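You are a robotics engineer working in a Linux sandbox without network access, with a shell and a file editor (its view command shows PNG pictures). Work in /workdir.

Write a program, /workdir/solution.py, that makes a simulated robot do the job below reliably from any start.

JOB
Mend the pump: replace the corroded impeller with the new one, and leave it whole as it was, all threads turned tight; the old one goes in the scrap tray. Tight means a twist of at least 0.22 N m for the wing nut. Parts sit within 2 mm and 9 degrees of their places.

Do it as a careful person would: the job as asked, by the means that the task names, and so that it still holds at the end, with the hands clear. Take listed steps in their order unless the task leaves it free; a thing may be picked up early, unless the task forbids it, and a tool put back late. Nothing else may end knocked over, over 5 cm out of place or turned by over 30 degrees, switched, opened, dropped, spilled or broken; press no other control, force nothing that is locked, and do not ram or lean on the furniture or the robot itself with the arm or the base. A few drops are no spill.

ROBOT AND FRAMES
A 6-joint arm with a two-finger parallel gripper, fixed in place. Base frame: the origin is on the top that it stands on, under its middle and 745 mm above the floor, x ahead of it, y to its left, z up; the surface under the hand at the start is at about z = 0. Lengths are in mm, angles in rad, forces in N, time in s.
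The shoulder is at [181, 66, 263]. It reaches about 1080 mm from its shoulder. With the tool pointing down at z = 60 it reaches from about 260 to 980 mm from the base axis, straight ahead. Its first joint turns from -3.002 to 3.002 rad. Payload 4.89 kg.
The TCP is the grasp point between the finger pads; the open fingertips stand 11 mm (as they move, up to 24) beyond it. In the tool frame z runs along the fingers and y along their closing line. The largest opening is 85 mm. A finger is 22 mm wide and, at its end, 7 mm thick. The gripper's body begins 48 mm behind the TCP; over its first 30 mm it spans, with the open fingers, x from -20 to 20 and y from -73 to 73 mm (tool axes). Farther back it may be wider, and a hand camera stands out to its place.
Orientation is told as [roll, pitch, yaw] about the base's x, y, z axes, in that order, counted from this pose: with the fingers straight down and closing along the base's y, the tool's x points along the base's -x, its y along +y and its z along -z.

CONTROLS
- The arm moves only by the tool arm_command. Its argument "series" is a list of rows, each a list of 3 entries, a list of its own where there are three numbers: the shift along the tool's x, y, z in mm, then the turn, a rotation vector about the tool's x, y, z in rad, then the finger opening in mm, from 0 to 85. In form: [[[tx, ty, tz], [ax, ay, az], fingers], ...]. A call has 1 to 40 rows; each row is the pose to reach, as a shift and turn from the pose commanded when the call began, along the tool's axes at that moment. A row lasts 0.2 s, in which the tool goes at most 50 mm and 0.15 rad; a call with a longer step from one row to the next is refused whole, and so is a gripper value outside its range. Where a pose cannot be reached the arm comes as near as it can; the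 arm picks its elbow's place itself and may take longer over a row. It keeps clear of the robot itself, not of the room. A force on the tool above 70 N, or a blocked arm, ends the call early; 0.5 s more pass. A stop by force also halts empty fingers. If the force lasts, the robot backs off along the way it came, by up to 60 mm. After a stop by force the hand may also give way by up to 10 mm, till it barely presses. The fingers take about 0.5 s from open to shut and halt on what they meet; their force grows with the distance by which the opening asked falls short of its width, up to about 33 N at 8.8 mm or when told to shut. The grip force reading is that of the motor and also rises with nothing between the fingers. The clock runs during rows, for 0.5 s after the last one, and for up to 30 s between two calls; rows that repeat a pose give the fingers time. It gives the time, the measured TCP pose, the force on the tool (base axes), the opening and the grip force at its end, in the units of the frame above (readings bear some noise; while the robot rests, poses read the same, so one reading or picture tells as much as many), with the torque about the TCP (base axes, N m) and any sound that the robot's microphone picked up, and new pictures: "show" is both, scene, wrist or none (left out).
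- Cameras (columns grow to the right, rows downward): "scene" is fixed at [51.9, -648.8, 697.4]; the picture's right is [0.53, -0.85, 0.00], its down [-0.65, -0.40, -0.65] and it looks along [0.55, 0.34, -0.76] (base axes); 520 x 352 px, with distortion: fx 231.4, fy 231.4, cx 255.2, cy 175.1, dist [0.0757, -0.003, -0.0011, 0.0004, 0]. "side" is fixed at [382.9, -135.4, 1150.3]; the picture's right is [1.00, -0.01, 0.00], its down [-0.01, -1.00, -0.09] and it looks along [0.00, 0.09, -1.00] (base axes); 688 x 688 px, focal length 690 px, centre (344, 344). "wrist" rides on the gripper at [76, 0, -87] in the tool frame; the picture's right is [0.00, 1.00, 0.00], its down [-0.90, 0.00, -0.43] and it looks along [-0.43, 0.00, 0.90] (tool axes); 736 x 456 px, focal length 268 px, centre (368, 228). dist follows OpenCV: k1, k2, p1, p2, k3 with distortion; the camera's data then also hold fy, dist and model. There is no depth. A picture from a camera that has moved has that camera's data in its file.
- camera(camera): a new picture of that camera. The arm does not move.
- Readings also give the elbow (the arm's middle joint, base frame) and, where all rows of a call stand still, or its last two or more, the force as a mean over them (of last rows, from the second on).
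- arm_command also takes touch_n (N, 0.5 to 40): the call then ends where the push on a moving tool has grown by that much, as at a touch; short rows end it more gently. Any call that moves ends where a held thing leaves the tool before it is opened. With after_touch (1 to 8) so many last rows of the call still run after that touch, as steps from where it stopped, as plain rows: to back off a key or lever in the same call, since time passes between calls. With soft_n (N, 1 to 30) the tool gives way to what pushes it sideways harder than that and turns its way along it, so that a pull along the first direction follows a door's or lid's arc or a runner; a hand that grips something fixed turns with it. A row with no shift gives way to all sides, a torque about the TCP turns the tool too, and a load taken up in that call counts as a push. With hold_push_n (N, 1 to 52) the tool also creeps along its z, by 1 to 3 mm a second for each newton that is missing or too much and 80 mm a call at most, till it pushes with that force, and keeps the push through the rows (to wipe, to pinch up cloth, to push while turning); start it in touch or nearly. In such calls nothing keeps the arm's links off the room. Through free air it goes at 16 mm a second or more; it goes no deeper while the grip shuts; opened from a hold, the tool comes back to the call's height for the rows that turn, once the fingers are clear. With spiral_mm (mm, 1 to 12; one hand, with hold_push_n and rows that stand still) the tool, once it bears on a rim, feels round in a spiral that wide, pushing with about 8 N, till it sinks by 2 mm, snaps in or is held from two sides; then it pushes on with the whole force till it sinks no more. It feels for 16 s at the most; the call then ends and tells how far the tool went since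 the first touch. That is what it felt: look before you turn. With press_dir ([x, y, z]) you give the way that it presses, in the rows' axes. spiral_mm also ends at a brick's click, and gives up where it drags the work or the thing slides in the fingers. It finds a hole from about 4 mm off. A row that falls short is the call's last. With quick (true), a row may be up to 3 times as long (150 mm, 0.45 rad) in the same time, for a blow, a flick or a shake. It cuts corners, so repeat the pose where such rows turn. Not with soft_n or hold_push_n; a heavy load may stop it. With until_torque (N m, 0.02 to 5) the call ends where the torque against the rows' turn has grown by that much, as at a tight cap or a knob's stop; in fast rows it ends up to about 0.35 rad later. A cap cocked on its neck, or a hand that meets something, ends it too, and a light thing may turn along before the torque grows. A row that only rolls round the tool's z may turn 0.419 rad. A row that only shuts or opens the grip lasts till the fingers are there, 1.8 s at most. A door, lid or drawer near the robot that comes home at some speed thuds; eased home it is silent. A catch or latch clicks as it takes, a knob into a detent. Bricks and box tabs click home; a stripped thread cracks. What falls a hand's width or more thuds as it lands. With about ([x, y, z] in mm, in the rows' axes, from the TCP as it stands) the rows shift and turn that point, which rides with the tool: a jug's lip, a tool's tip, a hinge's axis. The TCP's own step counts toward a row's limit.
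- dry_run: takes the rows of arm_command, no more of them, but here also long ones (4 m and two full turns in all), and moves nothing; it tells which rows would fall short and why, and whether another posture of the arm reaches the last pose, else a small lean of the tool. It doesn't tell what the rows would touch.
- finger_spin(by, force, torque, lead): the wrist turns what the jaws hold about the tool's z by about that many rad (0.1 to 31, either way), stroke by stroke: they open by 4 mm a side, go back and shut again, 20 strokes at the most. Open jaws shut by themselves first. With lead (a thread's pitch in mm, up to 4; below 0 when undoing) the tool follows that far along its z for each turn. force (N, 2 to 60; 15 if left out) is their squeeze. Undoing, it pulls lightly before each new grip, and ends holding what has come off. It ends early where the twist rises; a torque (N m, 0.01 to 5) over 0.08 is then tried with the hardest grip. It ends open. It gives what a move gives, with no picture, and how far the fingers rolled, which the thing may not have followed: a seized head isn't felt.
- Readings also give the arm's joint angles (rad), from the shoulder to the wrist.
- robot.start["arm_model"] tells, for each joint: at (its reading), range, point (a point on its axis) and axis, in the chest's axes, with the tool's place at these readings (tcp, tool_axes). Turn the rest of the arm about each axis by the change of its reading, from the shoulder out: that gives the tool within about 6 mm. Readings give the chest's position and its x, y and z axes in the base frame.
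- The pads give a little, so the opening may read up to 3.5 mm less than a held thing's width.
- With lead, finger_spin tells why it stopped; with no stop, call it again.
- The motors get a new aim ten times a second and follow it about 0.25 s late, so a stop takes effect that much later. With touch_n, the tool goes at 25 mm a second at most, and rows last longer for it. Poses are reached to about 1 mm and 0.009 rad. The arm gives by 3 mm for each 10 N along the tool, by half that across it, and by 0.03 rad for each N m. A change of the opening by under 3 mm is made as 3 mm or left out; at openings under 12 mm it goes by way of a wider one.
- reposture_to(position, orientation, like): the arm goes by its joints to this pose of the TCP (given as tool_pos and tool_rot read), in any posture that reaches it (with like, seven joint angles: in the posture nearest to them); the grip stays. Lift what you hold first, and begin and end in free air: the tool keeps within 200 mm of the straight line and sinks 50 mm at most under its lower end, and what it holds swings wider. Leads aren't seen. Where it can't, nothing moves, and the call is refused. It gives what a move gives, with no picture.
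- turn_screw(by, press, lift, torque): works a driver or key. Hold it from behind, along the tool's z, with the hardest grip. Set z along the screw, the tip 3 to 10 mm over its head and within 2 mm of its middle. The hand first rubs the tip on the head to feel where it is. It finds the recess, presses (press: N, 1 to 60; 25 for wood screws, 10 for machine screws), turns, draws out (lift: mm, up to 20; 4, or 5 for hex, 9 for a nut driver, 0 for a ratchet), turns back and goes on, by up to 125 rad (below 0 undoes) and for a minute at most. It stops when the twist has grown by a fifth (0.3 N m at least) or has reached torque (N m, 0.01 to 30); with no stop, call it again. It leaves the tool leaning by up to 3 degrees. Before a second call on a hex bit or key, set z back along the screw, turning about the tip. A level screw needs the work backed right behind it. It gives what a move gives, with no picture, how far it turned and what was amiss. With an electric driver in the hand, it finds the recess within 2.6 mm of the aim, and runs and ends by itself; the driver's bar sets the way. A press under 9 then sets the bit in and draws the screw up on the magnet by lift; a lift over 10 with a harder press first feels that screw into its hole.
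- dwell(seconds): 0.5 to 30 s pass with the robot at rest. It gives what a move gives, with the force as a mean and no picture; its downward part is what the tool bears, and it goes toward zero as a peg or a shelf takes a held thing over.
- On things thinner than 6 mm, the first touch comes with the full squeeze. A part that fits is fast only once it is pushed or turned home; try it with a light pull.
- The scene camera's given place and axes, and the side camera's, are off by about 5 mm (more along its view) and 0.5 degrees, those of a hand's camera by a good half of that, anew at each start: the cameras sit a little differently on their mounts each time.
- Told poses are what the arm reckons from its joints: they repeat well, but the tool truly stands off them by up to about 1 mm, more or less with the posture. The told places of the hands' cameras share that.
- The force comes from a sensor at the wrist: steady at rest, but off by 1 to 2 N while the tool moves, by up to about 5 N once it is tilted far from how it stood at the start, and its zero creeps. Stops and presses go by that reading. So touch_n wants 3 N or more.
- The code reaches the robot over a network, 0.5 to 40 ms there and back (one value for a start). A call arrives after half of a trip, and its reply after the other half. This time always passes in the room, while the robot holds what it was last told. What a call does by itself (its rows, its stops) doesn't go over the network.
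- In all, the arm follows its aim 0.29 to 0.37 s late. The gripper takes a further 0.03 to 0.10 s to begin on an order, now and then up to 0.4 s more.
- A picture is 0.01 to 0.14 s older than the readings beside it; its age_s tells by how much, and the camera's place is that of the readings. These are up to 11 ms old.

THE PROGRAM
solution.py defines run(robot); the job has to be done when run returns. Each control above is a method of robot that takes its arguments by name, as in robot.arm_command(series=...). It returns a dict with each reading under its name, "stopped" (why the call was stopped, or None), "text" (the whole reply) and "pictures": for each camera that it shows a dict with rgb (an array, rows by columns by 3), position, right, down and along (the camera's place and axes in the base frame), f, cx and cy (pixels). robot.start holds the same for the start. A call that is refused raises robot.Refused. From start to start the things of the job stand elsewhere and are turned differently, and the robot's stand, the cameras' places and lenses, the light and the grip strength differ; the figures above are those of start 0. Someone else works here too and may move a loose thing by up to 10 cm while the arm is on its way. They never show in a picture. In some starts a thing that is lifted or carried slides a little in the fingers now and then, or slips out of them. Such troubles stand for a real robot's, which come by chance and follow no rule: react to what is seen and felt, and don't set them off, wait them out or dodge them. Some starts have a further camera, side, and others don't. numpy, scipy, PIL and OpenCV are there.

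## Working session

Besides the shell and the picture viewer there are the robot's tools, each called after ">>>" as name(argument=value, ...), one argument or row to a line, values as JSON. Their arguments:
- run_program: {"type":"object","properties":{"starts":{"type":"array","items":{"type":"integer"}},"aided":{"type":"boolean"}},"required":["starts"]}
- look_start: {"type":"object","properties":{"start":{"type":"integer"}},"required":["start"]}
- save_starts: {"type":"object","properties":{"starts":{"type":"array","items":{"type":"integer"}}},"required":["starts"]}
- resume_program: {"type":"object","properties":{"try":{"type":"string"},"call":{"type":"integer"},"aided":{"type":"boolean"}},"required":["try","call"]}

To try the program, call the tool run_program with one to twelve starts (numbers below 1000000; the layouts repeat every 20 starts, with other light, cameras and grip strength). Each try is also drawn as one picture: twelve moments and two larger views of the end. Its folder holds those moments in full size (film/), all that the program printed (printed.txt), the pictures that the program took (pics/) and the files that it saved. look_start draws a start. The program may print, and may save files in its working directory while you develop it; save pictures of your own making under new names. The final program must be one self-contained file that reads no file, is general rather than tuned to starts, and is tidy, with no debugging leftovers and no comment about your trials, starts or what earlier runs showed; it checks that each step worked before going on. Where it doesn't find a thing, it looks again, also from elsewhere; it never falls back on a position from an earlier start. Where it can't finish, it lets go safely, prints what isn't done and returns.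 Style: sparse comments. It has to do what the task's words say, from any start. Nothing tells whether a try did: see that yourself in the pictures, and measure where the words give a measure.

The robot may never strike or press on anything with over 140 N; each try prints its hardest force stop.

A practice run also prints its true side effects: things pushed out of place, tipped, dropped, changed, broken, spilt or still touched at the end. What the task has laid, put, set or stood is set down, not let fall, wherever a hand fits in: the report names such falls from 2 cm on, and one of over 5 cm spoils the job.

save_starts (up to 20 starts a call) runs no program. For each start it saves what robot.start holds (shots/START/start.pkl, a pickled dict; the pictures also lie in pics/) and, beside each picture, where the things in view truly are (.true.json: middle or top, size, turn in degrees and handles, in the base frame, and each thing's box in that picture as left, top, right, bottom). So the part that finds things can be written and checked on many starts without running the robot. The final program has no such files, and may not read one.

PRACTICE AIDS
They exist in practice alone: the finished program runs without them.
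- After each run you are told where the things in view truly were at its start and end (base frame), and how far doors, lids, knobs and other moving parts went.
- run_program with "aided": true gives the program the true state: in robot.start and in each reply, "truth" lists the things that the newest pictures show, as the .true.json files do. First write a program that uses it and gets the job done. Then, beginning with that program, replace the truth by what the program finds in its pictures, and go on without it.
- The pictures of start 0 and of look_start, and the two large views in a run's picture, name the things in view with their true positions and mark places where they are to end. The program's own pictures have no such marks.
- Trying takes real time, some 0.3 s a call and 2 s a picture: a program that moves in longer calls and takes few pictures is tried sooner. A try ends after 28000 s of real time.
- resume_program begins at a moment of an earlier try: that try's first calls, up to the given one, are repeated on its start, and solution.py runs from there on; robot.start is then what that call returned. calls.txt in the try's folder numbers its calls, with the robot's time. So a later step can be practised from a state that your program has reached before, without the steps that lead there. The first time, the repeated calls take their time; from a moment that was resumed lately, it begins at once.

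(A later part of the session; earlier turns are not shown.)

```bash
cd /workdir; cat dev/arm.py dev/plan.py
```

```text
import collections
import functools
import itertools
import math

import cv2
import numpy as np
from scipy import ndimage, optimize
from scipy.spatial.transform import Rotation

PI = math.pi
UP = np.array([0.0, 0.0, 1.0])
DOWN = np.diag([-1.0, 1.0, -1.0])
EYE = np.array([76.0, 0.0, -87.0])


class Missed(Exception):
    """Something went wrong that another attempt may mend."""


class Trouble(Exception):
    """The job can't be finished."""


def turn(vector):
    return cv2.Rodrigues(np.array(vector, float))[0]


def rz(angle):
    return turn([0, 0, angle])


def heading(angle):
    return np.array([math.cos(angle), math.sin(angle), 0.0])


def bearing(v):
    return math.atan2(v[1], v[0])


def wrap(angle, period=2 * PI):
    return (angle + period / 2) % period - period / 2


def at(point, z):
    return np.array([point[0], point[1], z], float)


def apart(a, b):
    return math.hypot(a[0] - b[0], a[1] - b[1])


def attitude(yaw, lean):
    return turn(lean) @ rz(yaw) @ DOWN


def fingertip(opening):
    """How far the fingertips stand beyond the TCP."""
    return 24 - 57.15 * (0.995 - math.sqrt(1 - (opening / 114.3 - 0.105) ** 2))


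FINGER_BOXES = 9


def hand_boxes(opening):
    """The hand as boxes in the tool frame: first what its camera sees, then the rest."""
    w, tip = opening / 2, fingertip(opening)
    finger = [((-11, w, tip - 20), (11, w + 8, tip)), ((-11, w, tip - 40), (11, w + 13, tip - 20)),
              ((-20, w, tip - 62), (20, w + 32, tip - 33)), ((-20, 0, -90), (20, 62 + w / 4, tip - 50))]
    other = [((lo[0], -hi[1], lo[2]), (hi[0], -lo[1], hi[2])) for lo, hi in finger]
    return np.array(finger + other + [((-36, -36, -80), (36, 36, -62)), ((-38, -38, -150), (38, 38, -80)),
                                      ((38, -24, -118), (100, 24, -74)), ((-46, -46, -300), (46, 46, -150))])


def box_points(low, high, gap):
    ticks = [np.linspace(a, b, math.ceil((b - a) / gap) + 1) for a, b in zip(low, high)]
    return np.stack(np.meshgrid(*ticks), -1).reshape(-1, 3)


@functools.lru_cache(maxsize=None)
def hand_points(opening):
    return np.vstack([box_points(low, high, 11 if high[2] > -30 else 19) for low, high in hand_boxes(opening)])


class Pose:
    """A TCP position, an unwrapped yaw, a finger opening and a lean off the vertical."""

    def __init__(self, pos, yaw, grip, lean=(0, 0, 0)):
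        self.pos, self.yaw, self.grip = np.array(pos, float), float(yaw), float(grip)
        self.lean = np.array(lean, float)
        self.axes = attitude(self.yaw, self.lean)

    def but(self, **changes):
        fields = dict(pos=self.pos, yaw=self.yaw, grip=self.grip, lean=self.lean)
        return Pose(**{**fields, **changes})

    def raised(self, dz):
        return self.but(pos=self.pos + dz * UP)

    def backed(self, distance):
        return self.but(pos=self.pos - distance * self.axes[:, 2])

    def toward(self, other, t):
        return Pose(self.pos + t * (other.pos - self.pos), self.yaw + t * (other.yaw - self.yaw),
                    other.grip, self.lean + t * (other.lean - self.lean))


class Arm:
    """Moves in absolute poses and keeps track of the pose that was last commanded."""

    ROLL = 2.93

    def __init__(self, robot):
        self.robot, self.last = robot, robot.start
        model = robot.start["arm_model"]
        self.pivot = np.array(model["point"][0]) + robot.start["chest position"]
        joints = np.array(model["point"] + [model["tcp"]]) - model["point"][0]
        ahead, aside, up = (joints @ rz(model["at"][0])).T
        self.offset, self.forearm_offset = aside[-1], aside[4]
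        self.upper_arm, self.forearm = np.hypot(np.diff(ahead), np.diff(up))[2:4]
        last_axis = np.array(model["axis"][-1])
        self.hand_length = (joints[-1] - joints[5]) @ last_axis
        self.wrist_length = np.linalg.norm(joints[-1] - joints[5] - self.hand_length * last_axis)
        self.cmd = self.measured(85)
        self.halted = False

    def measured(self, grip):
        joints = self.last["joint angles"]
        axes = Rotation.from_euler("xyz", self.last["tool_rot"]).as_matrix()
        yaw = math.atan2(axes[1, 0] - axes[0, 1], axes[0, 0] + axes[1, 1])
        yaw = joints[0] - joints[-1] + wrap(yaw - joints[0] + joints[-1])
        lean = Rotation.from_matrix(axes @ rz(-yaw)).as_rotvec()
        return Pose(self.last["tool_pos"], yaw, grip, lean)

    @property
    def now(self):
        return self.measured(self.cmd.grip)

    @property
    def width(self):
        return self.last["width"]

    @property
    def force(self):
        return np.array(self.last.get("mean force", self.last["ft_force"]))

    def neutral(self, pos):
        """The yaw at which the last joint stands in the middle of its range."""
        r = max(apart(pos, self.pivot), 1.01 * abs(self.offset))
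        return bearing(pos - self.pivot) - math.asin(self.offset / r)

    def links(self, pose):
        """The middle line of the wrist and the forearm, with the elbow up."""
        axis = pose.axes[:, 2]
        wrist = pose.pos - self.hand_length * axis
        side = heading(self.neutral(wrist) + PI / 2)
        link = np.cross(side, axis)
        knuckle = wrist + self.wrist_length * link / (np.linalg.norm(link) + 1e-9)
        end = knuckle + (self.forearm_offset - self.offset) * side
        back = self.pivot + self.forearm_offset * side - end
        far = np.linalg.norm(back)
        bend = math.acos(np.clip((far ** 2 + self.forearm ** 2 - self.upper_arm ** 2) / (2 * far * self.forearm), -1, 1))
        elbow = end + turn(bend * side) @ back * self.forearm / far
        return np.vstack([np.linspace(wrist, knuckle, 3), np.linspace(knuckle, end, 4)[1:],
                          np.linspace(end, elbow, 10)[1:]])

    def yaws(self, pos, yaw, period):
        """All equivalents of a yaw that the wrist allows at pos."""
        middle = self.neutral(pos)
        first = middle + wrap(yaw - middle, period)
        return [y for y in first + period * np.arange(-12, 13) if abs(y - middle) < self.ROLL]

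    def series(self, poses):
        here = self.cmd
        return [[(here.axes.T @ (p.pos - here.pos)).tolist(),
                 Rotation.from_matrix(here.axes.T @ p.axes).as_rotvec().tolist(), p.grip] for p in poses]

    def rows(self, poses, step):
        rows, a = [], self.cmd
        for b in poses:
            shift, tilt = np.linalg.norm(b.pos - a.pos), np.linalg.norm(b.lean - a.lean)
            only_roll = rows and shift < 1 and tilt < 1e-6
            angle = abs(b.yaw - a.yaw) + tilt
            n = max(1, math.ceil(shift / step), math.ceil(angle / (0.4 if only_roll else 0.14)))
            rows += [a.toward(b, (i + 1) / n) for i in range(n)]
            a = b
        return rows

    def reaches(self, *poses):
        ways, a = [], self.cmd
        for b in poses:
            n = max(1, math.ceil(abs(b.yaw - a.yaw) / 1.5))
            ways += [a.toward(b, (i + 1) / n) for i in range(n)]
            a = b
        series, before = self.series(ways), np.zeros(3)
        for row in series:
            # Long rows need their turns counted on past half a turn.
            angle = np.linalg.norm(row[1]) + 1e-9
            before = min((np.array(row[1]) * (1 + k * 2 * PI / angle) for k in (0, -1)),
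                         key=lambda v: np.linalg.norm(v - before))
            row[1] = before.tolist()
        if len(series) > 40:
            series = [series[round(i)] for i in np.linspace(0, len(series) - 1, 40)]
        try:
            return "would fall short" not in self.robot.dry_run(series=series)
        except self.robot.Refused:
            return False

    def move(self, *poses, step=40, show=None, **options):
        """Runs through the poses; False if a touch, a force or the arm's reach ended it early."""
        rows = self.rows(poses, step)
        while rows:
            part, rows = rows[:40], rows[40:]
            extra = {"show": show} if show and not rows else {}
            self.last = self.robot.arm_command(series=self.series(part), **extra, **options)
            self.short = any(key.startswith("out of reach") for key in self.last)
            self.halted = bool(self.last["stopped"]) or self.short
            self.cmd = part[-1]
            if self.halted or "hold_push_n" in options:
                self.cmd = self.now
            if self.halted:
                return False
        return True

    def lines(self, goal):
        """Ways to the goal: the straight one, then swings round the first joint. A leaning tool travels upright."""
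        here = self.cmd
        far = np.linalg.norm(here.axes - goal.axes) > 0.5 or apart(here.pos, goal.pos) > 60
        a, b = (p.but(lean=(0, 0, 0)) if far and np.linalg.norm(p.lean) > 0.2 else p for p in (here, goal))
        yield [here, a, b, goal]
        r0, r1 = apart(a.pos, self.pivot), apart(b.pos, self.pivot)
        a0, a1 = bearing(a.pos - self.pivot), bearing(b.pos - self.pivot)
        swing = np.clip(a1 - a0, -0.5, 0.5)
        for r, dz in ((r0, 0), (r0, 30), (r0 + 15, 60), (r1, 0), (max(r0, r1) + 80, 0)):
            yield [here, a] + [a.toward(b, t / 2).but(pos=at(self.pivot + r * heading(a0 + t * swing), a.pos[2] + dz))
                               for t in (0, 0.5, 1)] + [b, goal]

    def trim(self):
        """In free air: draws the record of the commanded pose toward the measured one."""
        now = self.now
        parted = np.linalg.norm(now.pos - self.cmd.pos) > 1.5 or np.abs(now.axes - self.cmd.axes).max() > 0.012
        self.cmd = now if parted else self.cmd.toward(now, 0.4)

    def settle(self, pose):
        self.trim()
        self.move(pose, pose)

    def grip(self, opening, show=None):
        pose = self.cmd.but(grip=opening)
        self.move(pose, pose, pose, show=show)
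        return self.width


PUMP = [(0, 0, 90, 75, 0, 16), (0, 0, 65, 32, 0, 46), (0, 0, 0, 0, 53, 152), (0, -48, 24, 12, 0, 130),
        (0, 0, 71, 0, 11, 150), (68, 0, 0, 0, 3, 171), (-68, 0, 0, 0, 3, 171), (0, 0, 0, 0, 6, 175)]
BOLTS = np.array([(u, v, 20) for u in (-76, 76) for v in (-61, 61)], float)
PUMP += [(u, v, 0, 0, 7, 23) for u, v, _ in BOLTS]
COVER_SEAT, IMPELLER_SEAT, NUT_SEAT, STUD = 150.0, 152.0, 160.0, 68.0


class Bench:
    """What stands on the table, and how high."""

    CELL, TALL = 4, 275
    LINK = np.vstack([circle(70, 0, 6), circle(55, -62, 5), -86 * UP])

    def __init__(self, pump, things, arm):
        self.pump, self.things, self.arm = pump, things, arm
        self.wall = math.inf
        self.points = lattice(pump.pos, 700, self.CELL)
        self.table = np.ones(self.points.shape[:2], bool)
        self.bare = self.clutter = self.barred = ~self.table

    def chart(self, views):
        """Adds the bare table that the views show. What is neither that nor known counts as tall clutter."""
        wood = np.max([view.read(view.wood, self.points) for view in views], 0) > 0.4
        labels, _ = ndimage.label(ndimage.binary_opening(ndimage.binary_closing(wood, iterations=2), iterations=2))
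        wood = labels == np.bincount(labels[labels > 0], minlength=2).argmax()
        if self.wall == math.inf:
            flat = self.pump.local(self.points)[..., :2]
            low, high = flat[wood].min(0), flat[wood].max(0)
            self.table, self.wall = ((flat >= low) & (flat <= high)).all(-1), high[1]
        self.bare = self.bare | self.table & (wood | (self.top(self.points, 22) > 0))
        off_base = np.linalg.norm(self.points, axis=-1) > 250
        self.clutter = ndimage.binary_opening(self.table & ~self.bare & off_base, iterations=6)

    def lookup(self, chart, points):
        index = np.round((points[..., :2] - self.points[0, 0, :2]) / self.CELL).astype(int).clip(0, len(chart) - 1)
        return chart[index[..., 0], index[..., 1]]

    def top(self, points, margin=0.0, skip=None):
        """The height of whatever is known to stand within margin of each point."""
        top = np.zeros(points.shape[:-1])
        bodies = [(self.pump, PUMP)] + [t.body for t in self.things if t is not skip and not t.lost]
        for place, solids in bodies:
            flat = ((points - place.pos) @ rz(place.yaw))[..., :2]
            for x, y, half_x, half_y, radius, height in solids:
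                out = np.abs(flat - [x, y]) - [half_x, half_y]
                beyond = np.linalg.norm(out.clip(0), axis=-1) + np.minimum(out.max(-1), 0)
                top = np.maximum(top, (beyond <= radius + margin) * (place.pos[2] + height))
        return top

    def shape(self, pose, load=None):
        points = hand_points(round(pose.grip if load is None else load.grip))
        if load is not None:
            points = np.vstack([points, load.in_hand(load.points)])
        links = self.arm.links(pose)[:, None] + self.LINK
        return np.vstack([pose.pos + points @ pose.axes.T, links.reshape(-1, 3)])

    def walled(self, points):
        """How far the points get into the wall. It is taken to stand at the table's edge behind the pump."""
        return max(0.0, self.pump.local(points)[:, 1].max() - self.wall + 15)

    def rise(self, points, margin, skip=None):
        """How far the points would have to go up to be clear; below 0 if they are."""
        return float((self.top(points, margin, skip) - points[:, 2]).max())

    def crowding(self, points):
        return float((self.lookup(self.clutter, points) & (points[:, 2] < self.TALL)).mean())

    def lifted(self, line, load):
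        """The way along the line, raised over everything."""
        poses = line[:1]
        for a, b in zip(line, line[1:]):
            change = abs(b.yaw - a.yaw) + 2 * np.linalg.norm(b.lean - a.lean)
            n = math.ceil(max(np.linalg.norm(a.pos - b.pos) / 40, change / 0.45))
            poses += [a.toward(b, (i + 1) / n) for i in range(n)]
        floor = 55 if apart(line[0].pos, line[-1].pos) > 40 else 0
        heights, wall = [], self.walled(self.shape(line[0], load))
        for pose in poses:
            points = self.shape(pose, load)
            if self.walled(points) > wall:
                return None
            rise = max(self.rise(points, 14, load), floor - points[:, 2].min())
            if floor and self.crowding(points):
                rise = max(rise, self.TALL - points[:, 2].min())
            heights.append(pose.pos[2] + max(0, rise + 8))
        heights = ndimage.maximum_filter1d(heights, 3, mode="nearest")
        heights = np.minimum(np.maximum.accumulate(heights), np.maximum.accumulate(heights[::-1])[::-1])
        way = [pose.but(pos=at(pose.pos, z), grip=line[-1].grip) for pose, z in zip(poses, heights)]
        way[0] = way[0].but(grip=line[0].grip)
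        return way + line[-1:]

    def spots(self, thing, near):
        """Free places on the table, the best first: with room all round, and well away from edges and clutter."""
        free = self.bare & ~self.barred & (self.top(self.points, 0, thing) == 0)
        room, safety = (ndimage.distance_transform_edt(m) * self.CELL for m in (free, self.table & ~self.clutter))
        reach, from_pump, way = (np.linalg.norm((self.points - p)[..., :2], axis=-1) for p in (0, self.pump.pos, near))
        score = (200 + room.clip(0, 110 + 0.4 * thing.radius) + 0.8 * safety.clip(0, 220)
                 + 0.8 * from_pump.clip(0, 240) - 0.25 * way)
        allowed = (room > thing.radius + 12) & (from_pump > 190) & (reach > 400) & (reach < 830)
        return [point for _, point in peaks(score * allowed, self.points, 0, 45, 12)]

    def bar(self, point):
        self.barred = self.barred | (np.linalg.norm((self.points - point)[..., :2], axis=-1) < 30)

    def plausible(self, thing, place):
        alike = [t for t in self.things if type(t) is Nut is type(thing) and t is not thing and not t.lost]
        return -6 < place([0, 0, thing.middle])[2] < 240 and all(apart(t.centre, place.pos) > 12 for t in alike)

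    def unhidden(self, view, z, skip):
        """For each pixel, whether it sees down to the height z past all that is known."""
        rows, columns = view.clear.shape
        rays = view.rays(np.stack(np.meshgrid(np.arange(1.5, columns, 4), np.arange(1.5, rows, 4)), -1))
        slopes, eye, tops = rays / np.minimum(rays[..., 2:], -0.05), view.origin, self.top(self.points, 0, skip)
        free = np.ones(rays.shape[:2], bool)
        for height in np.arange(z, min(eye[2], 210), 4):
            free &= self.lookup(tops, eye + slopes * (height - eye[2])) < height
        return cv2.resize(free.astype(np.float32), (columns, rows))

    def viewpoints(self, point, thing):
        """Clear poses that show the point from close by, each with its camera's place; the best first."""
        poses = []
        for yaw in self.arm.yaws(point, 0, PI / 6):
            for offset in ((0, 0), (50, 70), (50, -70), (76, 0)):
                pose = Pose(point + rz(yaw) @ [*offset, 58 + thing.radius], yaw, 85)
                hand = self.shape(pose)
                pose = pose.raised(max(0, self.rise(hand, 14) + 12, self.TALL * bool(self.crowding(hand))))
                eye = pose.pos + pose.axes @ EYE
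                sight = np.linspace(point, eye, 30)[3:]
                if self.rise(sight, 6, thing) < 4 and self.crowding(sight) < 0.3:
                    cost = np.linalg.norm(eye - point) + 70 * (apart(eye, point) < 30) + 300 * self.crowding(sight)
                    poses.append((cost + 10 * abs(yaw - self.arm.neutral(point)), pose, eye))
        return [(pose, eye) for _, pose, eye in sorted(poses, key=lambda p: p[0])]

    def candidates(self, thing, views):
        """Points where the views may show the thing, the likeliest first."""
        points = self.points + (self.top(self.points, 0, thing) + max(thing.middle, 6))[..., None] * UP
        score = ndimage.gaussian_filter(np.mean([thing.signs(view, points) for view in views], 0), 0.6)
        score *= self.table * np.where(ndimage.binary_erosion(self.bare, iterations=3), 1, 0.3)
        if isinstance(thing, Nut):
            others = [t.place.pos for t in self.things if isinstance(t, Nut) and t is not thing and not t.lost]
            for point, radius in [(bolt, 11) for bolt in self.pump(BOLTS)] + [(p, 24) for p in others]:
                score *= np.linalg.norm((points - point)[..., :2], axis=-1) > radius
        return [point for _, point in peaks(score, points, 0.12, 2 * thing.radius, 6)]


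def leaning(yaw, angle):
    """The lean about the closing line that lowers the camera's side by angle."""
    return -angle * heading(yaw + PI / 2)


LEANS = (-1.22, 0.61)


def swing(before, after):
    """How far a thing has been turned about the vertical."""
    return Place(np.zeros(3), after.axes @ before.axes.T).yaw


class Grasp:
    """A pose that grips a thing; it is kept relative to the thing, so that it can follow it."""

    def __init__(self, thing, pose, handle=None, lean=0.0, low=False):
        self.thing, self.start, self.first = thing, thing.place, pose
        self.handle, self.lean, self.low = handle, lean, low
        self.width = handle.width if handle else thing.width
        self.kind = handle.kind if handle else "plain"

    @property
    def pose(self):
        thing, first = self.thing, self.first
        twist = 0.0 if isinstance(thing, Impeller) else swing(self.start, thing.place)
        twist = wrap(twist, PI) if self.start.tilt < 0.1 else twist
        shift = rz(twist) @ (first.pos - self.start([0, 0, thing.middle]))
        return first.but(pos=thing.centre + shift, yaw=first.yaw + twist, lean=rz(twist) @ first.lean)


def grasps(thing, bench):
    """Clear grasps, the best first: plain ones, then those after which it has to be stood up anew."""
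    place, arm, found = thing.place, bench.arm, []

    def offer(pose, cost, handle=None, lean=0.0):
        shut = bench.shape(pose.but(grip=handle.width if handle else thing.width))
        rise = max(bench.rise(bench.shape(pose), 3, thing), bench.rise(shut, 1, thing)) + 0.7
        if rise <= (handle.depth + 3 if handle else 0) and not bench.walled(shut):
            pose = pose.raised(max(rise, 0))
            cost += 0.15 * abs(pose.yaw - arm.neutral(pose.pos)) + 30 * bench.crowding(shut) + 0.3 * max(rise, 0)
            cost += sum(0.25 * (bench.rise(shut[shut[:, 2] > pose.pos[2]], m, thing) > 0) for m in (6, 10, 16, 25))
            cost += sum(2 for other in thing.failed if np.linalg.norm(other.first.axes - pose.axes) < 0.4)
            found.append((cost, Grasp(thing, pose, handle, lean, bool(handle) and rise > -1)))

    if place.tilt < 0.1:
        for yaw in arm.yaws(place.pos, *thing.plain_yaws()):
            odd = abs(wrap(yaw - place.yaw, PI / 2)) > 0.1
            offer(Pose(place([0, 0, thing.hold]), yaw, thing.opening), 0.2 * odd)
    axis = place.axes[:, 2]
    for handle in thing.handles():
        pinch, opening = place(handle.pinch), handle.width + (20 if handle.width > 20 else 14)
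        for yaw in [y for first in handle.yaws for y in arm.yaws(pinch, first, PI)]:
            tilt = math.atan2(-axis @ heading(yaw), axis[2])
            for lean in np.arange(-12, 10) * 0.087 if place.tilt > 0.1 else (0, -0.3, 0.3, -0.58, 0.58):
                askew = wrap(tilt - lean)
                left = abs(askew + np.clip(-askew, *LEANS))
                if not handle.askew[0] <= abs(askew) <= handle.askew[1]:
                    continue
                if handle.kind == "firm":
                    cost = 0.6 * abs(askew) + abs(lean) + 1.5 * left + 3 * (left > thing.righting)
                else:
                    cost = 3 * abs(lean) + 4
                pose = Pose(pinch, yaw, opening, leaning(yaw, lean))
                offer(pose.backed(fingertip(handle.width) - handle.depth),
                      3 + cost + handle.cost + abs(axis @ pose.axes[:, 1]), handle, lean)
    return [grasp for _, grasp in sorted(found, key=lambda f: f[0])]


def rolling(thing, pose):
    """From a pose with the held thing at a tilt: the poses that swing it upright about its lowest point
    while it pivots between the pads, and the place in which it ends."""
    place = thing.in_hand.carried(pose)
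    body = place(thing.points)
    toe, hinge = body[body[:, 2].argmin()], pose.axes[:, 1]
    angle = math.atan2(np.cross(place.axes[:, 2], UP) @ hinge, place.axes[2, 2])
    end = Place(toe + turn(angle * hinge) @ (place.pos - toe), turn(angle * hinge) @ place.axes)
    if abs(angle) < 0.6 or abs(angle) > thing.righting and thing.grasp.kind != "loose":
        return [], place
    lever = place(thing.grasp.handle.pinch) - toe
    return [pose.but(pos=pose.pos + turn(a * hinge) @ lever - lever) for a in np.linspace(0, angle, 25)[1:]], end


def setdowns(thing, foot, bench, upright):
    """Clear ways to set the held thing down on foot, the best first, as (pose of the touch, poses that roll it
    on from there, its place at the end). It is stood upright if asked and possible, else laid as it was."""
    held, grasp, arm, found = thing.in_hand, thing.grasp, bench.arm, []
    askew = math.atan2(held.axes[0, 2], -held.axes[2, 2])
    loose = grasp.kind == "loose"
    leans = [(0.0 if loose else grasp.lean, 9.0, loose)]
    if upright and grasp.kind == "firm":
        for lean in np.arange(-15, 10) * 0.087:
            left = abs(askew + lean)
            if (left < thing.righting or left < abs(askew + grasp.lean) - 0.6) and abs(lean) < abs(askew) + 0.05:
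                leans.append((lean, abs(lean) + 2 * left + 2 * (left > thing.righting), True))
    for (lean, cost, righted), yaw in itertools.product(leans, arm.yaws(foot, arm.neutral(foot), PI / 8)):
        pose = Pose(foot, yaw, 0, leaning(yaw, lean))
        end = rolling(thing, pose)[1] if righted else held.carried(pose)
        low = held.carried(pose)(thing.points)[:, 2].min()
        pose = pose.but(pos=2 * foot - at(end([0, 0, thing.middle]), low))
        roll, end = rolling(thing, pose) if righted else ([], held.carried(pose))

        def rise(p):
            return bench.rise(bench.shape(p.but(grip=thing.grip + 14)), 5, thing)
        hand, short = bench.shape(pose, thing), max(rise(pose), 0)
        if short > 5 or bench.walled(hand):
            continue
        roll = list(itertools.takewhile(lambda p: rise(p) < -1, roll))
        cost += 0.3 * abs(wrap(yaw - arm.neutral(foot))) + 30 * bench.crowding(hand) + 0.3 * short
        cost += sum(0.4 * (bench.rise(hand[hand[:, 2] > pose.pos[2]], m, thing) > 0) for m in (10, 20, 35))
        if roll:
            last = bench.shape(roll[-1], None)
            cost += 0.05 * roll[-1].pos[2] + 30 * bench.crowding(last) + 100 * bool(bench.walled(last))
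        found.append((cost, pose, roll, end))
    return [way[1:] for way in sorted(found, key=lambda f: f[0])]
```

```bash
cd /workdir; cat dev/parts.py
```

```text
def nut_faces():
    """The wing nut as quads that run anticlockwise seen from outside."""
    quads = []
    section = [(7.5, 0), (7.3, 11), (3.6, 11), (3.6, 0)]
    for low, high in zip(section, section[1:] + section[:1]):
        a, b = circle(*low, 16), circle(*high, 16)
        quads += list(np.stack([a, np.roll(a, -1, 0), np.roll(b, -1, 0), b], 1))
    wing = np.array([(7, 0, 1.5), (16, 0, 9), (17, 0, 19), (13.5, 0, 22), (9, 0, 20), (6, 0, 11)], float)
    a, b = wing - [0, 2, 0], wing + [0, 2, 0]
    sides = [a[[0, 1, 2, 3]], a[[0, 3, 4, 5]], b[[3, 2, 1, 0]], b[[5, 4, 3, 0]]]
    sides += list(np.stack([b, np.roll(b, -1, 0), np.roll(a, -1, 0), a], 1)[:5])
    quads = np.array(quads + sides + [q * [-1, -1, 1] for q in sides])
    normals = np.cross(quads[:, 2] - quads[:, 0], quads[:, 3] - quads[:, 1])
    return quads, normals / np.linalg.norm(normals, axis=1)[:, None]


def drum(radius, low, high, centre=(0, 0)):
    return np.vstack([circle(radius, z, 10 + int(radius / 3), centre) for z in (low, high)])


def attitudes(spins):
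    return [rz(a) @ turn([tilt, 0, 0]) @ rz(spin - a) for tilt in np.radians([0, 25, 50, 72, 92, 115, 135, 158, 180])
            for a in np.linspace(0, 2 * PI, 1 + int(17 * math.sin(tilt)), endpoint=False) for spin in spins]


def best_spin(place, period, score):
    return max((Place(place.pos, place.axes @ rz(spin)) for spin in np.arange(0, period, 0.02)), key=score)


class Patch:
    """The part of a picture round a thing, for comparing with drawings of it."""

    def __init__(self, thing, view, point):
        self.thing, self.view, self.zoom = thing, view, min(1.0, 25 / thing.radius)
        self.scale = self.zoom * view.picture["f"] / max(60.0, (point - view.origin) @ view.camera()[1][2])
        self.unit = self.scale * thing.radius
        half = int(1.82 * self.unit) + 3
        self.corner, self.size = np.round(self.zoom * view.project(point)) - half, (2 * half + 1,) * 2
        warp = np.float32([[self.zoom, 0, -self.corner[0]], [0, self.zoom, -self.corner[1]]])
        self.shown, self.clear = (cv2.warpAffine(cv2.GaussianBlur(m, (0, 0), 0.6 / self.zoom - 0.5), warp, self.size)
                                  for m in (thing.material(view) * view.clear, view.clear))

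    def draw(self, place):
        canvas = np.zeros(3 * np.array(self.size), np.uint8)
        self.thing.paint(canvas, place, self.view.origin, lambda points: np.round(
            ((self.zoom * self.view.project(points) - self.corner) * 3 + 1) * 16).astype(np.int32))
        small = cv2.resize(canvas, self.size, interpolation=cv2.INTER_AREA)
        return cv2.GaussianBlur(small.astype(np.float32) / 255, (0, 0), 0.8)

    def likeness(self, place):
        """How well a drawing of the thing at that place agrees, and the share of it that is in sight."""
        drawn = self.draw(place)
        weight = self.clear * cv2.GaussianBlur(drawn, (0, 0), 0.18 * self.unit).clip(0, 0.02)
        total = weight.sum() + 1e-6
        a, b = (m - (m * weight).sum() / total for m in (drawn, self.shown))
        agreement = (a * b * weight).sum() / math.sqrt((a * a * weight).sum() * (b * b * weight).sum() + 1e-9)
        return agreement, (drawn * self.clear).sum() / (drawn.sum() + 1e-6)

    def slide(self, place):
        """The best likeness for any small shift of the drawing, and that shift in space."""
        reach = int(0.59 * self.unit) + 1
        drawn = self.draw(place)[reach:-reach, reach:-reach]
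        _, best, _, (u, v) = cv2.minMaxLoc(cv2.matchTemplate(self.shown, drawn, cv2.TM_CCOEFF_NORMED))
        return best, np.array([u - reach, v - reach, 0]) @ self.view.camera()[1] / self.scale


class Thing:
    """solids are rounded boxes (x, y, half x, half y, radius, top) about the middle of its foot."""

    def __init__(self, name):
        self.name, self.place, self.lost = name, None, True

    def seen(self, place):
        self.place, self.lost = place, False

    @property
    def centre(self):
        return self.place([0, 0, self.middle])

    @property
    def body(self):
        return self.place, self.solids

    def signs(self, view, points):
        """How well a patch of its material, within a ring free of it, stands at each point."""
        image, score = self.material(view), np.zeros(points.shape[:-1])
        some = view.read(cv2.blur(image, (9, 9)), points) > 0.1
        near, (inner, outer) = points[some][:, None], self.blob
        core = np.vstack([circle(inner, 0, 12), circle(0.65 * inner, 0, 6)])
        score[some] = view.read(image, near + core).mean(-1) - view.read(image, near + circle(outer, 0, 16)).mean(-1)
        return score.clip(0)


# A way to grip a part that isn't the plain one. askew bounds the angle between the tool and its axis. A "firm"
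# grip can turn it, in a "loose" one it swings, and a "rough" one only serves to carry it to a freer place.
Handle = collections.namedtuple("Handle", "yaws pinch depth width askew kind cost", defaults=("firm", 0.0))


class Part(Thing):
    """A thing to be carried. hold, opening and width belong to its plain grasp; righting is the greatest
    tilt at which it can be set down to end upright; sure is the likeness from which it counts as found."""

    def __init__(self, name):
        super().__init__(name)
        self.grasp, self.in_hand, self.grip, self.failed = None, None, 0.0, []

    @property
    def body(self):
        if self.place.tilt < 0.1:
            return self.place, self.solids
        top = self.place(self.points)[:, 2].max()
        return Place(at(self.centre, 0), np.eye(3)), [(0, 0, 0, 0, self.radius, top)]

    def plain_yaws(self):
        return self.place.yaw, PI

    def match(self, views, centre, attitudes, free, tries=1, doubt=lambda place: 0):
        """The place at which drawings of it look most like the pictures, and their likeness."""
        views = [view for view in views if view.read(view.clear, centre + circle(8, 0, 8)).mean() > 0.7] or views
        patches = [Patch(self, view, centre) for view in views]
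        steps = np.diag([math.sqrt(self.radius / 17)] * 3 + [0.08] * 3)[free]

        def about(point, axes):
            return Place(point - self.middle * axes[:, 2], axes)

        def rough(axes):
            scores, shifts = zip(*(patch.slide(about(centre, axes)) for patch in patches))
            points = [centre + s if 2 in free else v.onto(centre + s, centre[2]) for v, s in zip(views, shifts)]
            return about(np.mean(points, 0), axes), np.mean(scores)

        def polish(guess):
            def unlikeness(x):
                scores, shares = np.transpose([p.likeness(guess.nudged(x @ steps, self.middle)) for p in patches])
                return -(scores @ shares) / max(shares.sum(), 0.5 * len(patches))
            simplex = np.vstack([np.zeros(len(free)), np.eye(len(free))])
            result = optimize.minimize(unlikeness, simplex[0], method="Nelder-Mead",
                                       options=dict(initial_simplex=simplex, xatol=0.04, fatol=1e-3, maxfev=500))
            return guess.nudged(result.x @ steps, self.middle), -result.fun

        guesses = [place for place, _ in sorted(map(rough, attitudes), key=lambda r: -r[1])]
        flipped = [place for place in guesses if place.axes[:, 2] @ guesses[0].axes[:, 2] < -0.5]
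        return max(map(polish, guesses[:tries] + flipped[:tries // 3]), key=lambda r: r[1] - doubt(r[0]))

    def refit(self, views, place):
        """Its place if it has at most been shifted and turned on its level, else None."""
        turns = PI / 12 * (np.arange(12) if place.tilt < 0.1 else np.arange(-2, 3))
        place, score = self.match(views, place([0, 0, self.middle]), [rz(a) @ place.axes for a in turns], [0, 1, 5])
        return place if score > 0.68 else None

    def marks(self, views, place):
        """From 0 to 1, how well its inner features bear out the place."""
        return 0.0

    def examine(self, views, centre, bench):
        """Its place in any attitude near centre, or None."""
        def doubt(place):
            points = place(self.points)
            unsupported = max(bench.rise(points, -4, self), -bench.rise(points, 4, self))
            missed = sum(grasp.start.axes[:, 2] @ place.axes[:, 2] > 0.8 for grasp in self.failed)
            return 0.005 * np.clip(unsupported - 4, 0, 12) + 0.02 * missed - 0.1 * self.marks(views, place)

        for view in views:
            view.clear = view.clear * bench.unhidden(view, centre[2] - self.middle + 6, self)
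        reach = np.full(3, 12 + 0.7 * self.radius)
        points = centre + box_points(-reach, reach, reach[0] / 10)
        points = points[points[:, 2] > 4]
        centre = points[np.prod([self.signs(view, points) for view in views], 0).argmax()]
        free, score = self.match(views, centre, attitudes(self.spins), list(range(6)), 7, doubt)
        flat, flat_score = self.match(views, free([0, 0, self.middle]), [rz(a) for a in self.spins], [0, 1, 2, 5])
        place = flat if free.tilt < 0.14 or flat_score - doubt(flat) > score - doubt(free) - 0.02 else free
        if max(score, flat_score) + 0.1 * self.marks(views, place) < self.sure:
            return None
        sunk = bench.rise(place(self.points), -2, self)
        return Place(place.pos + sunk * (abs(sunk) < 4) * UP, place.axes)


class Nut(Part):
    quads, normals = nut_faces()
    solids, points = [(0, 0, 0, 0, 18, 22)], np.unique(quads.reshape(-1, 3), axis=0)
    radius, middle, blob, spins = 17, 9.0, (6.5, 27), np.arange(8) * PI / 8
    hold, opening, width, righting, sure = 36.0, 22, 4, 0.5, 0.72

    def material(self, view):
        return view.steel

    def paint(self, canvas, place, eye, pixels):
        """Steel looks grey where it mirrors the room, not the table."""
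        quads, normals = place(self.quads), self.normals @ place.axes.T
        sight = quads.mean(1) - eye
        far = np.linalg.norm(sight, axis=1)
        facing = (sight * normals).sum(1) / far
        shade = 0.25 + 0.75 * ramp(sight[:, 2] / far - 2 * facing * normals[:, 2], -0.45, 0.15)
        corners = pixels(quads)
        for i in np.argsort(-far):
            if facing[i] < 0:
                cv2.fillConvexPoly(canvas, corners[i], int(255 * shade[i]), cv2.LINE_8, 4)

    def handles(self):
        x, y, z = self.place.axes.T
        if abs(y[2]) < 0.65:
            yield Handle(bearing(y) + PI / 2 + np.array([0, -0.3, 0.3, -0.6, 0.6]), (0, 0, 6.5), 4, 15, (0, 2.3))
        if abs(x[2]) < 0.45:
            yield Handle([bearing(x) + PI / 2], (0, 0, 14), 4 + 17 * abs(x[2]), 33, (0, 2.3), cost=0.5)
        if abs(z[2]) < 0.7:
            yield Handle(bearing(z) + PI / 2 + np.array([0, -0.35, 0.35]), (0, 0, 10), 8, 22, (0, PI), "rough", 4)


ON_A_LEVEL = (5, 5, 0.01, 1e-4, 1e-4, 0.2)


class Round(Part):
    """A part made of convex pieces, with a round neck to grip."""

    def paint(self, canvas, place, eye, pixels):
        for piece in self.pieces:
            cv2.fillConvexPoly(canvas, cv2.convexHull(pixels(place(piece))), 255, cv2.LINE_8, 4)

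    def level_yaws(self):
        """The yaws at which the fingers close square to its axis."""
        axis = self.place.axes[:, 2]
        return np.arange(12) * PI / 12 if abs(axis[2]) > 0.985 else [bearing(axis)]

    def refit(self, views, place):
        if place.tilt > 0.1:
            return super().refit(views, place)
        guess = self.rough(views, place)
        if guess is not None:
            place, share = fit_place(views, self.edges, guess, ON_A_LEVEL, self.reaches)
            return place if share > self.least else None


class Cover(Round):
    solids = [(0, 0, 0, 0, 47, 30), (0, 0, 0, 0, 20, 52), (0, 0, 68, 0, 12, 10), (0, -62, 15, 20, 0, 31)]
    pieces = [drum(46, 0, 28), drum(20, 28, 52), drum(12, 0, 10, (68, 0)), drum(12, 0, 10, (-68, 0)),
              box_points((-68, -10, 0), (68, 10, 10), 50), drum(13, 40, 76, (0, 16)) @ turn([-PI / 2, 0, 0])]
    points = np.vstack(pieces)
    edges = Outline(("warmth", arc(14.8, 52, 40)), ("warmth", arc(12.2, 9.7, 24, (68, 0), (2.1, -2.1))),
                    ("warmth", arc(12.2, 9.7, 24, (-68, 0), (PI + 2.1, PI - 2.1))))
    radius, middle, blob, spins = 82, 27.0, (38, 100), np.arange(14) * PI / 7
    hold, opening, width, righting, sure = 54.0, 64, 40, 0.42, 0.93
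    reaches, least, play = (6, 3, 2), 0.45, (3, 0.2, 3, 0.005, 0.005, 0.1)
    twist = None

    def material(self, view):
        return np.maximum(view.blue, view.brass)

    def plain_yaws(self):
        """Once it has come off the pump, it is gripped from the side that served there."""
        return (self.place.yaw, PI) if self.twist is None else (self.place.yaw + self.twist, 2 * PI)

    def handles(self):
        v = self.place.axes[:, 1]
        if self.place.tilt < 2.2:
            yield Handle(self.level_yaws(), (0, 0, 43), 9, 40, (0, 0.8))
        elif abs(v[2]) < 0.4:
            for u in (-68, 68):
                yield Handle([bearing(v) + PI / 2], (u, 0, 5), 15, 24, (2.2, PI), "loose")

    def marks(self, views, place):
        """The outlet ends in a brass band."""
        band = place(circle(8, 72, 12, (0, 16)) @ turn([-PI / 2, 0, 0]))
        return float(ramp(max(view.read(view.brass, band).mean() for view in views), 0.1, 0.5))

    def spun(self, views, place):
        """The place turned about its axis till the lugs and the outlet lie where they are seen."""
        lugs = np.vstack([circle(7, 10, 8, (u, 0)) for u in (-68, -55, 55, 68)])
        beside = np.array([(u, v, 10) for u in (-68, -60, 60, 68) for v in (-19, 19)])
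        outlet = np.array([(u, v, 27) for u in (-6, 0, 6) for v in (-73, -78)])
        return best_spin(place, 2 * PI, lambda p: 0.15 * p.axes[:, 0] @ place.axes[:, 0] + sum(
            2 * view.read(view.blue, p(lugs)).mean() - view.read(view.blue, p(beside)).mean()
            + view.read(view.brass, p(outlet)).mean() for view in views))

    def rough(self, views, before):
        score, top = find_ring(views[:1], before([0, 0, 52]), 45)
        return self.spun(views, Place(top - 52 * UP, before.axes)) if score > 0.12 else None

    def examine(self, views, centre, bench):
        """While its ring faces up, that tells more than its outline."""
        score, top = max((find_ring(views, centre + dz * UP, 70) for dz in range(-30, 61, 5)), key=lambda r: r[0])
        ring, share = fit_place(views, RING, Place(top, np.eye(3)), (5, 5, 5, 0.3, 0.3, 1e-4), (6, 4, 3, 2))
        if score > 0.12 and share > 0.5:
            guess = self.spun(views, Place(ring([0, 0, -52]), ring.axes))
            place, share = fit_place(views, self.edges, guess, (5, 5, 5, 0.1, 0.1, 0.1), (8, 6, 3, 2))
            if share > 0.6:
                return place if place.tilt > 0.1 else Place(place([0, 0, 52]) - 52 * UP, rz(place.yaw))
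        return super().examine(views, centre, bench)


class Impeller(Round):
    solids = [(0, 0, 0, 0, 31, 10), (0, 0, 0, 0, 12, 25)]
    pieces = [np.vstack([drum(31, 0, 4), circle(24, 10, 18)]), drum(12, 0, 25)]
    points = np.vstack(pieces)
    radius, middle, blob, spins = 31, 6.0, (22, 40), [0.0]
    hold, opening, width, righting, sure = 35.5, 46, 24, 1.8, 0.85
    reaches, least, play = (4, 2, 1.5), 0.3, (0.12, 0.05, 3, 0.005, 0.005, 0.1)

    def __init__(self, name, colour):
        super().__init__(name)
        self.colour = colour
        rim = (colour, arc(31.2, 4, 40))
        self.rim, self.edges = Outline(rim), Outline(rim, *[("light", edge[::-1]) for edge in square(8.2, 24.4)])

    def material(self, view):
        return cv2.morphologyEx(getattr(view, self.colour), cv2.MORPH_CLOSE, np.ones((7, 7), np.uint8))

    def plain_yaws(self):
        return self.place.yaw, PI / 8

    def handles(self):
        if self.place.tilt < 1.2:
            yield Handle(self.level_yaws(), (0, 0, 19), 5, 24, (0, 0.6))
        else:
            yield Handle(self.level_yaws(), (0, 0, 2), 10, 62, (0, PI))

    def marks(self, views, place):
        """The bore shows dark on whichever face is up."""
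        z = 25 * (place.axes[2, 2] > 0)
        bore, face = (np.array([view.read(view.light, place(circle(r, z, 12))) for view in views]) for r in (2.5, 8.5))
        return float(ramp(1 - bore.mean(1) / (face.min(1) + 1), 0, 0.4).mean())

    def rough(self, views, before):
        view = views[0]
        points = lattice(before([0, 0, self.middle]), 40, 1.5)
        best = peaks(ndimage.gaussian_filter(self.signs(view, points), 3), points, 0.3, 200)
        if not best:
            return None
        guess = Place(at(best[0][1], before.pos[2]), np.eye(3))
        foot = fit_place([view], self.rim, guess, ON_A_LEVEL, (12, 6, 3))[0].pos
        inside, outside = (np.vstack(square(side, 24.4, side / 2 - 3.2)) for side in (6.2, 10.4))
        return best_spin(Place(foot, np.eye(3)), PI / 2, lambda place: (
            view.read(view.light, place(outside)) - view.read(view.light, place(inside))).mean())


class Tray(Thing):
    solids = [(0, 0, 57, 67, 0, 4)] + [(s * 55, 0, 0, 65, 5, 28) for s in (-1, 1)] + [
        (0, s * 65, 55, 0, 5, 28) for s in (-1, 1)]
    radius, middle, blob = 85, 20.0, (48, 100)

    def material(self, view):
        return view.red

    def refit(self, views, place):
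        points = lattice(at(place.pos, 26), 190, 3)
        red = np.mean([view.read(view.red, points) for view in views], 0)
        best = (0.0, None)
        for yaw in np.arange(24) * PI / 24:
            beyond = (np.abs(lattice(np.zeros(3), 105, 3) @ rz(yaw))[..., :2] - [57, 67]).max(-1)
            inside, outside = (beyond > -18) & (beyond < 0), (beyond > 0) & (beyond < 15)
            score = spread(red, (inside / inside.sum() - outside / outside.sum()).astype(np.float32))
            if score.max() > best[0]:
                best = (score.max(), Place(at(points.reshape(-1, 3)[score.argmax()], 0), rz(yaw)))
        return best[1] if best[0] > 0.5 else None

    def examine(self, views, centre, bench):
        return self.refit(views, Place(centre, np.eye(3)))
```

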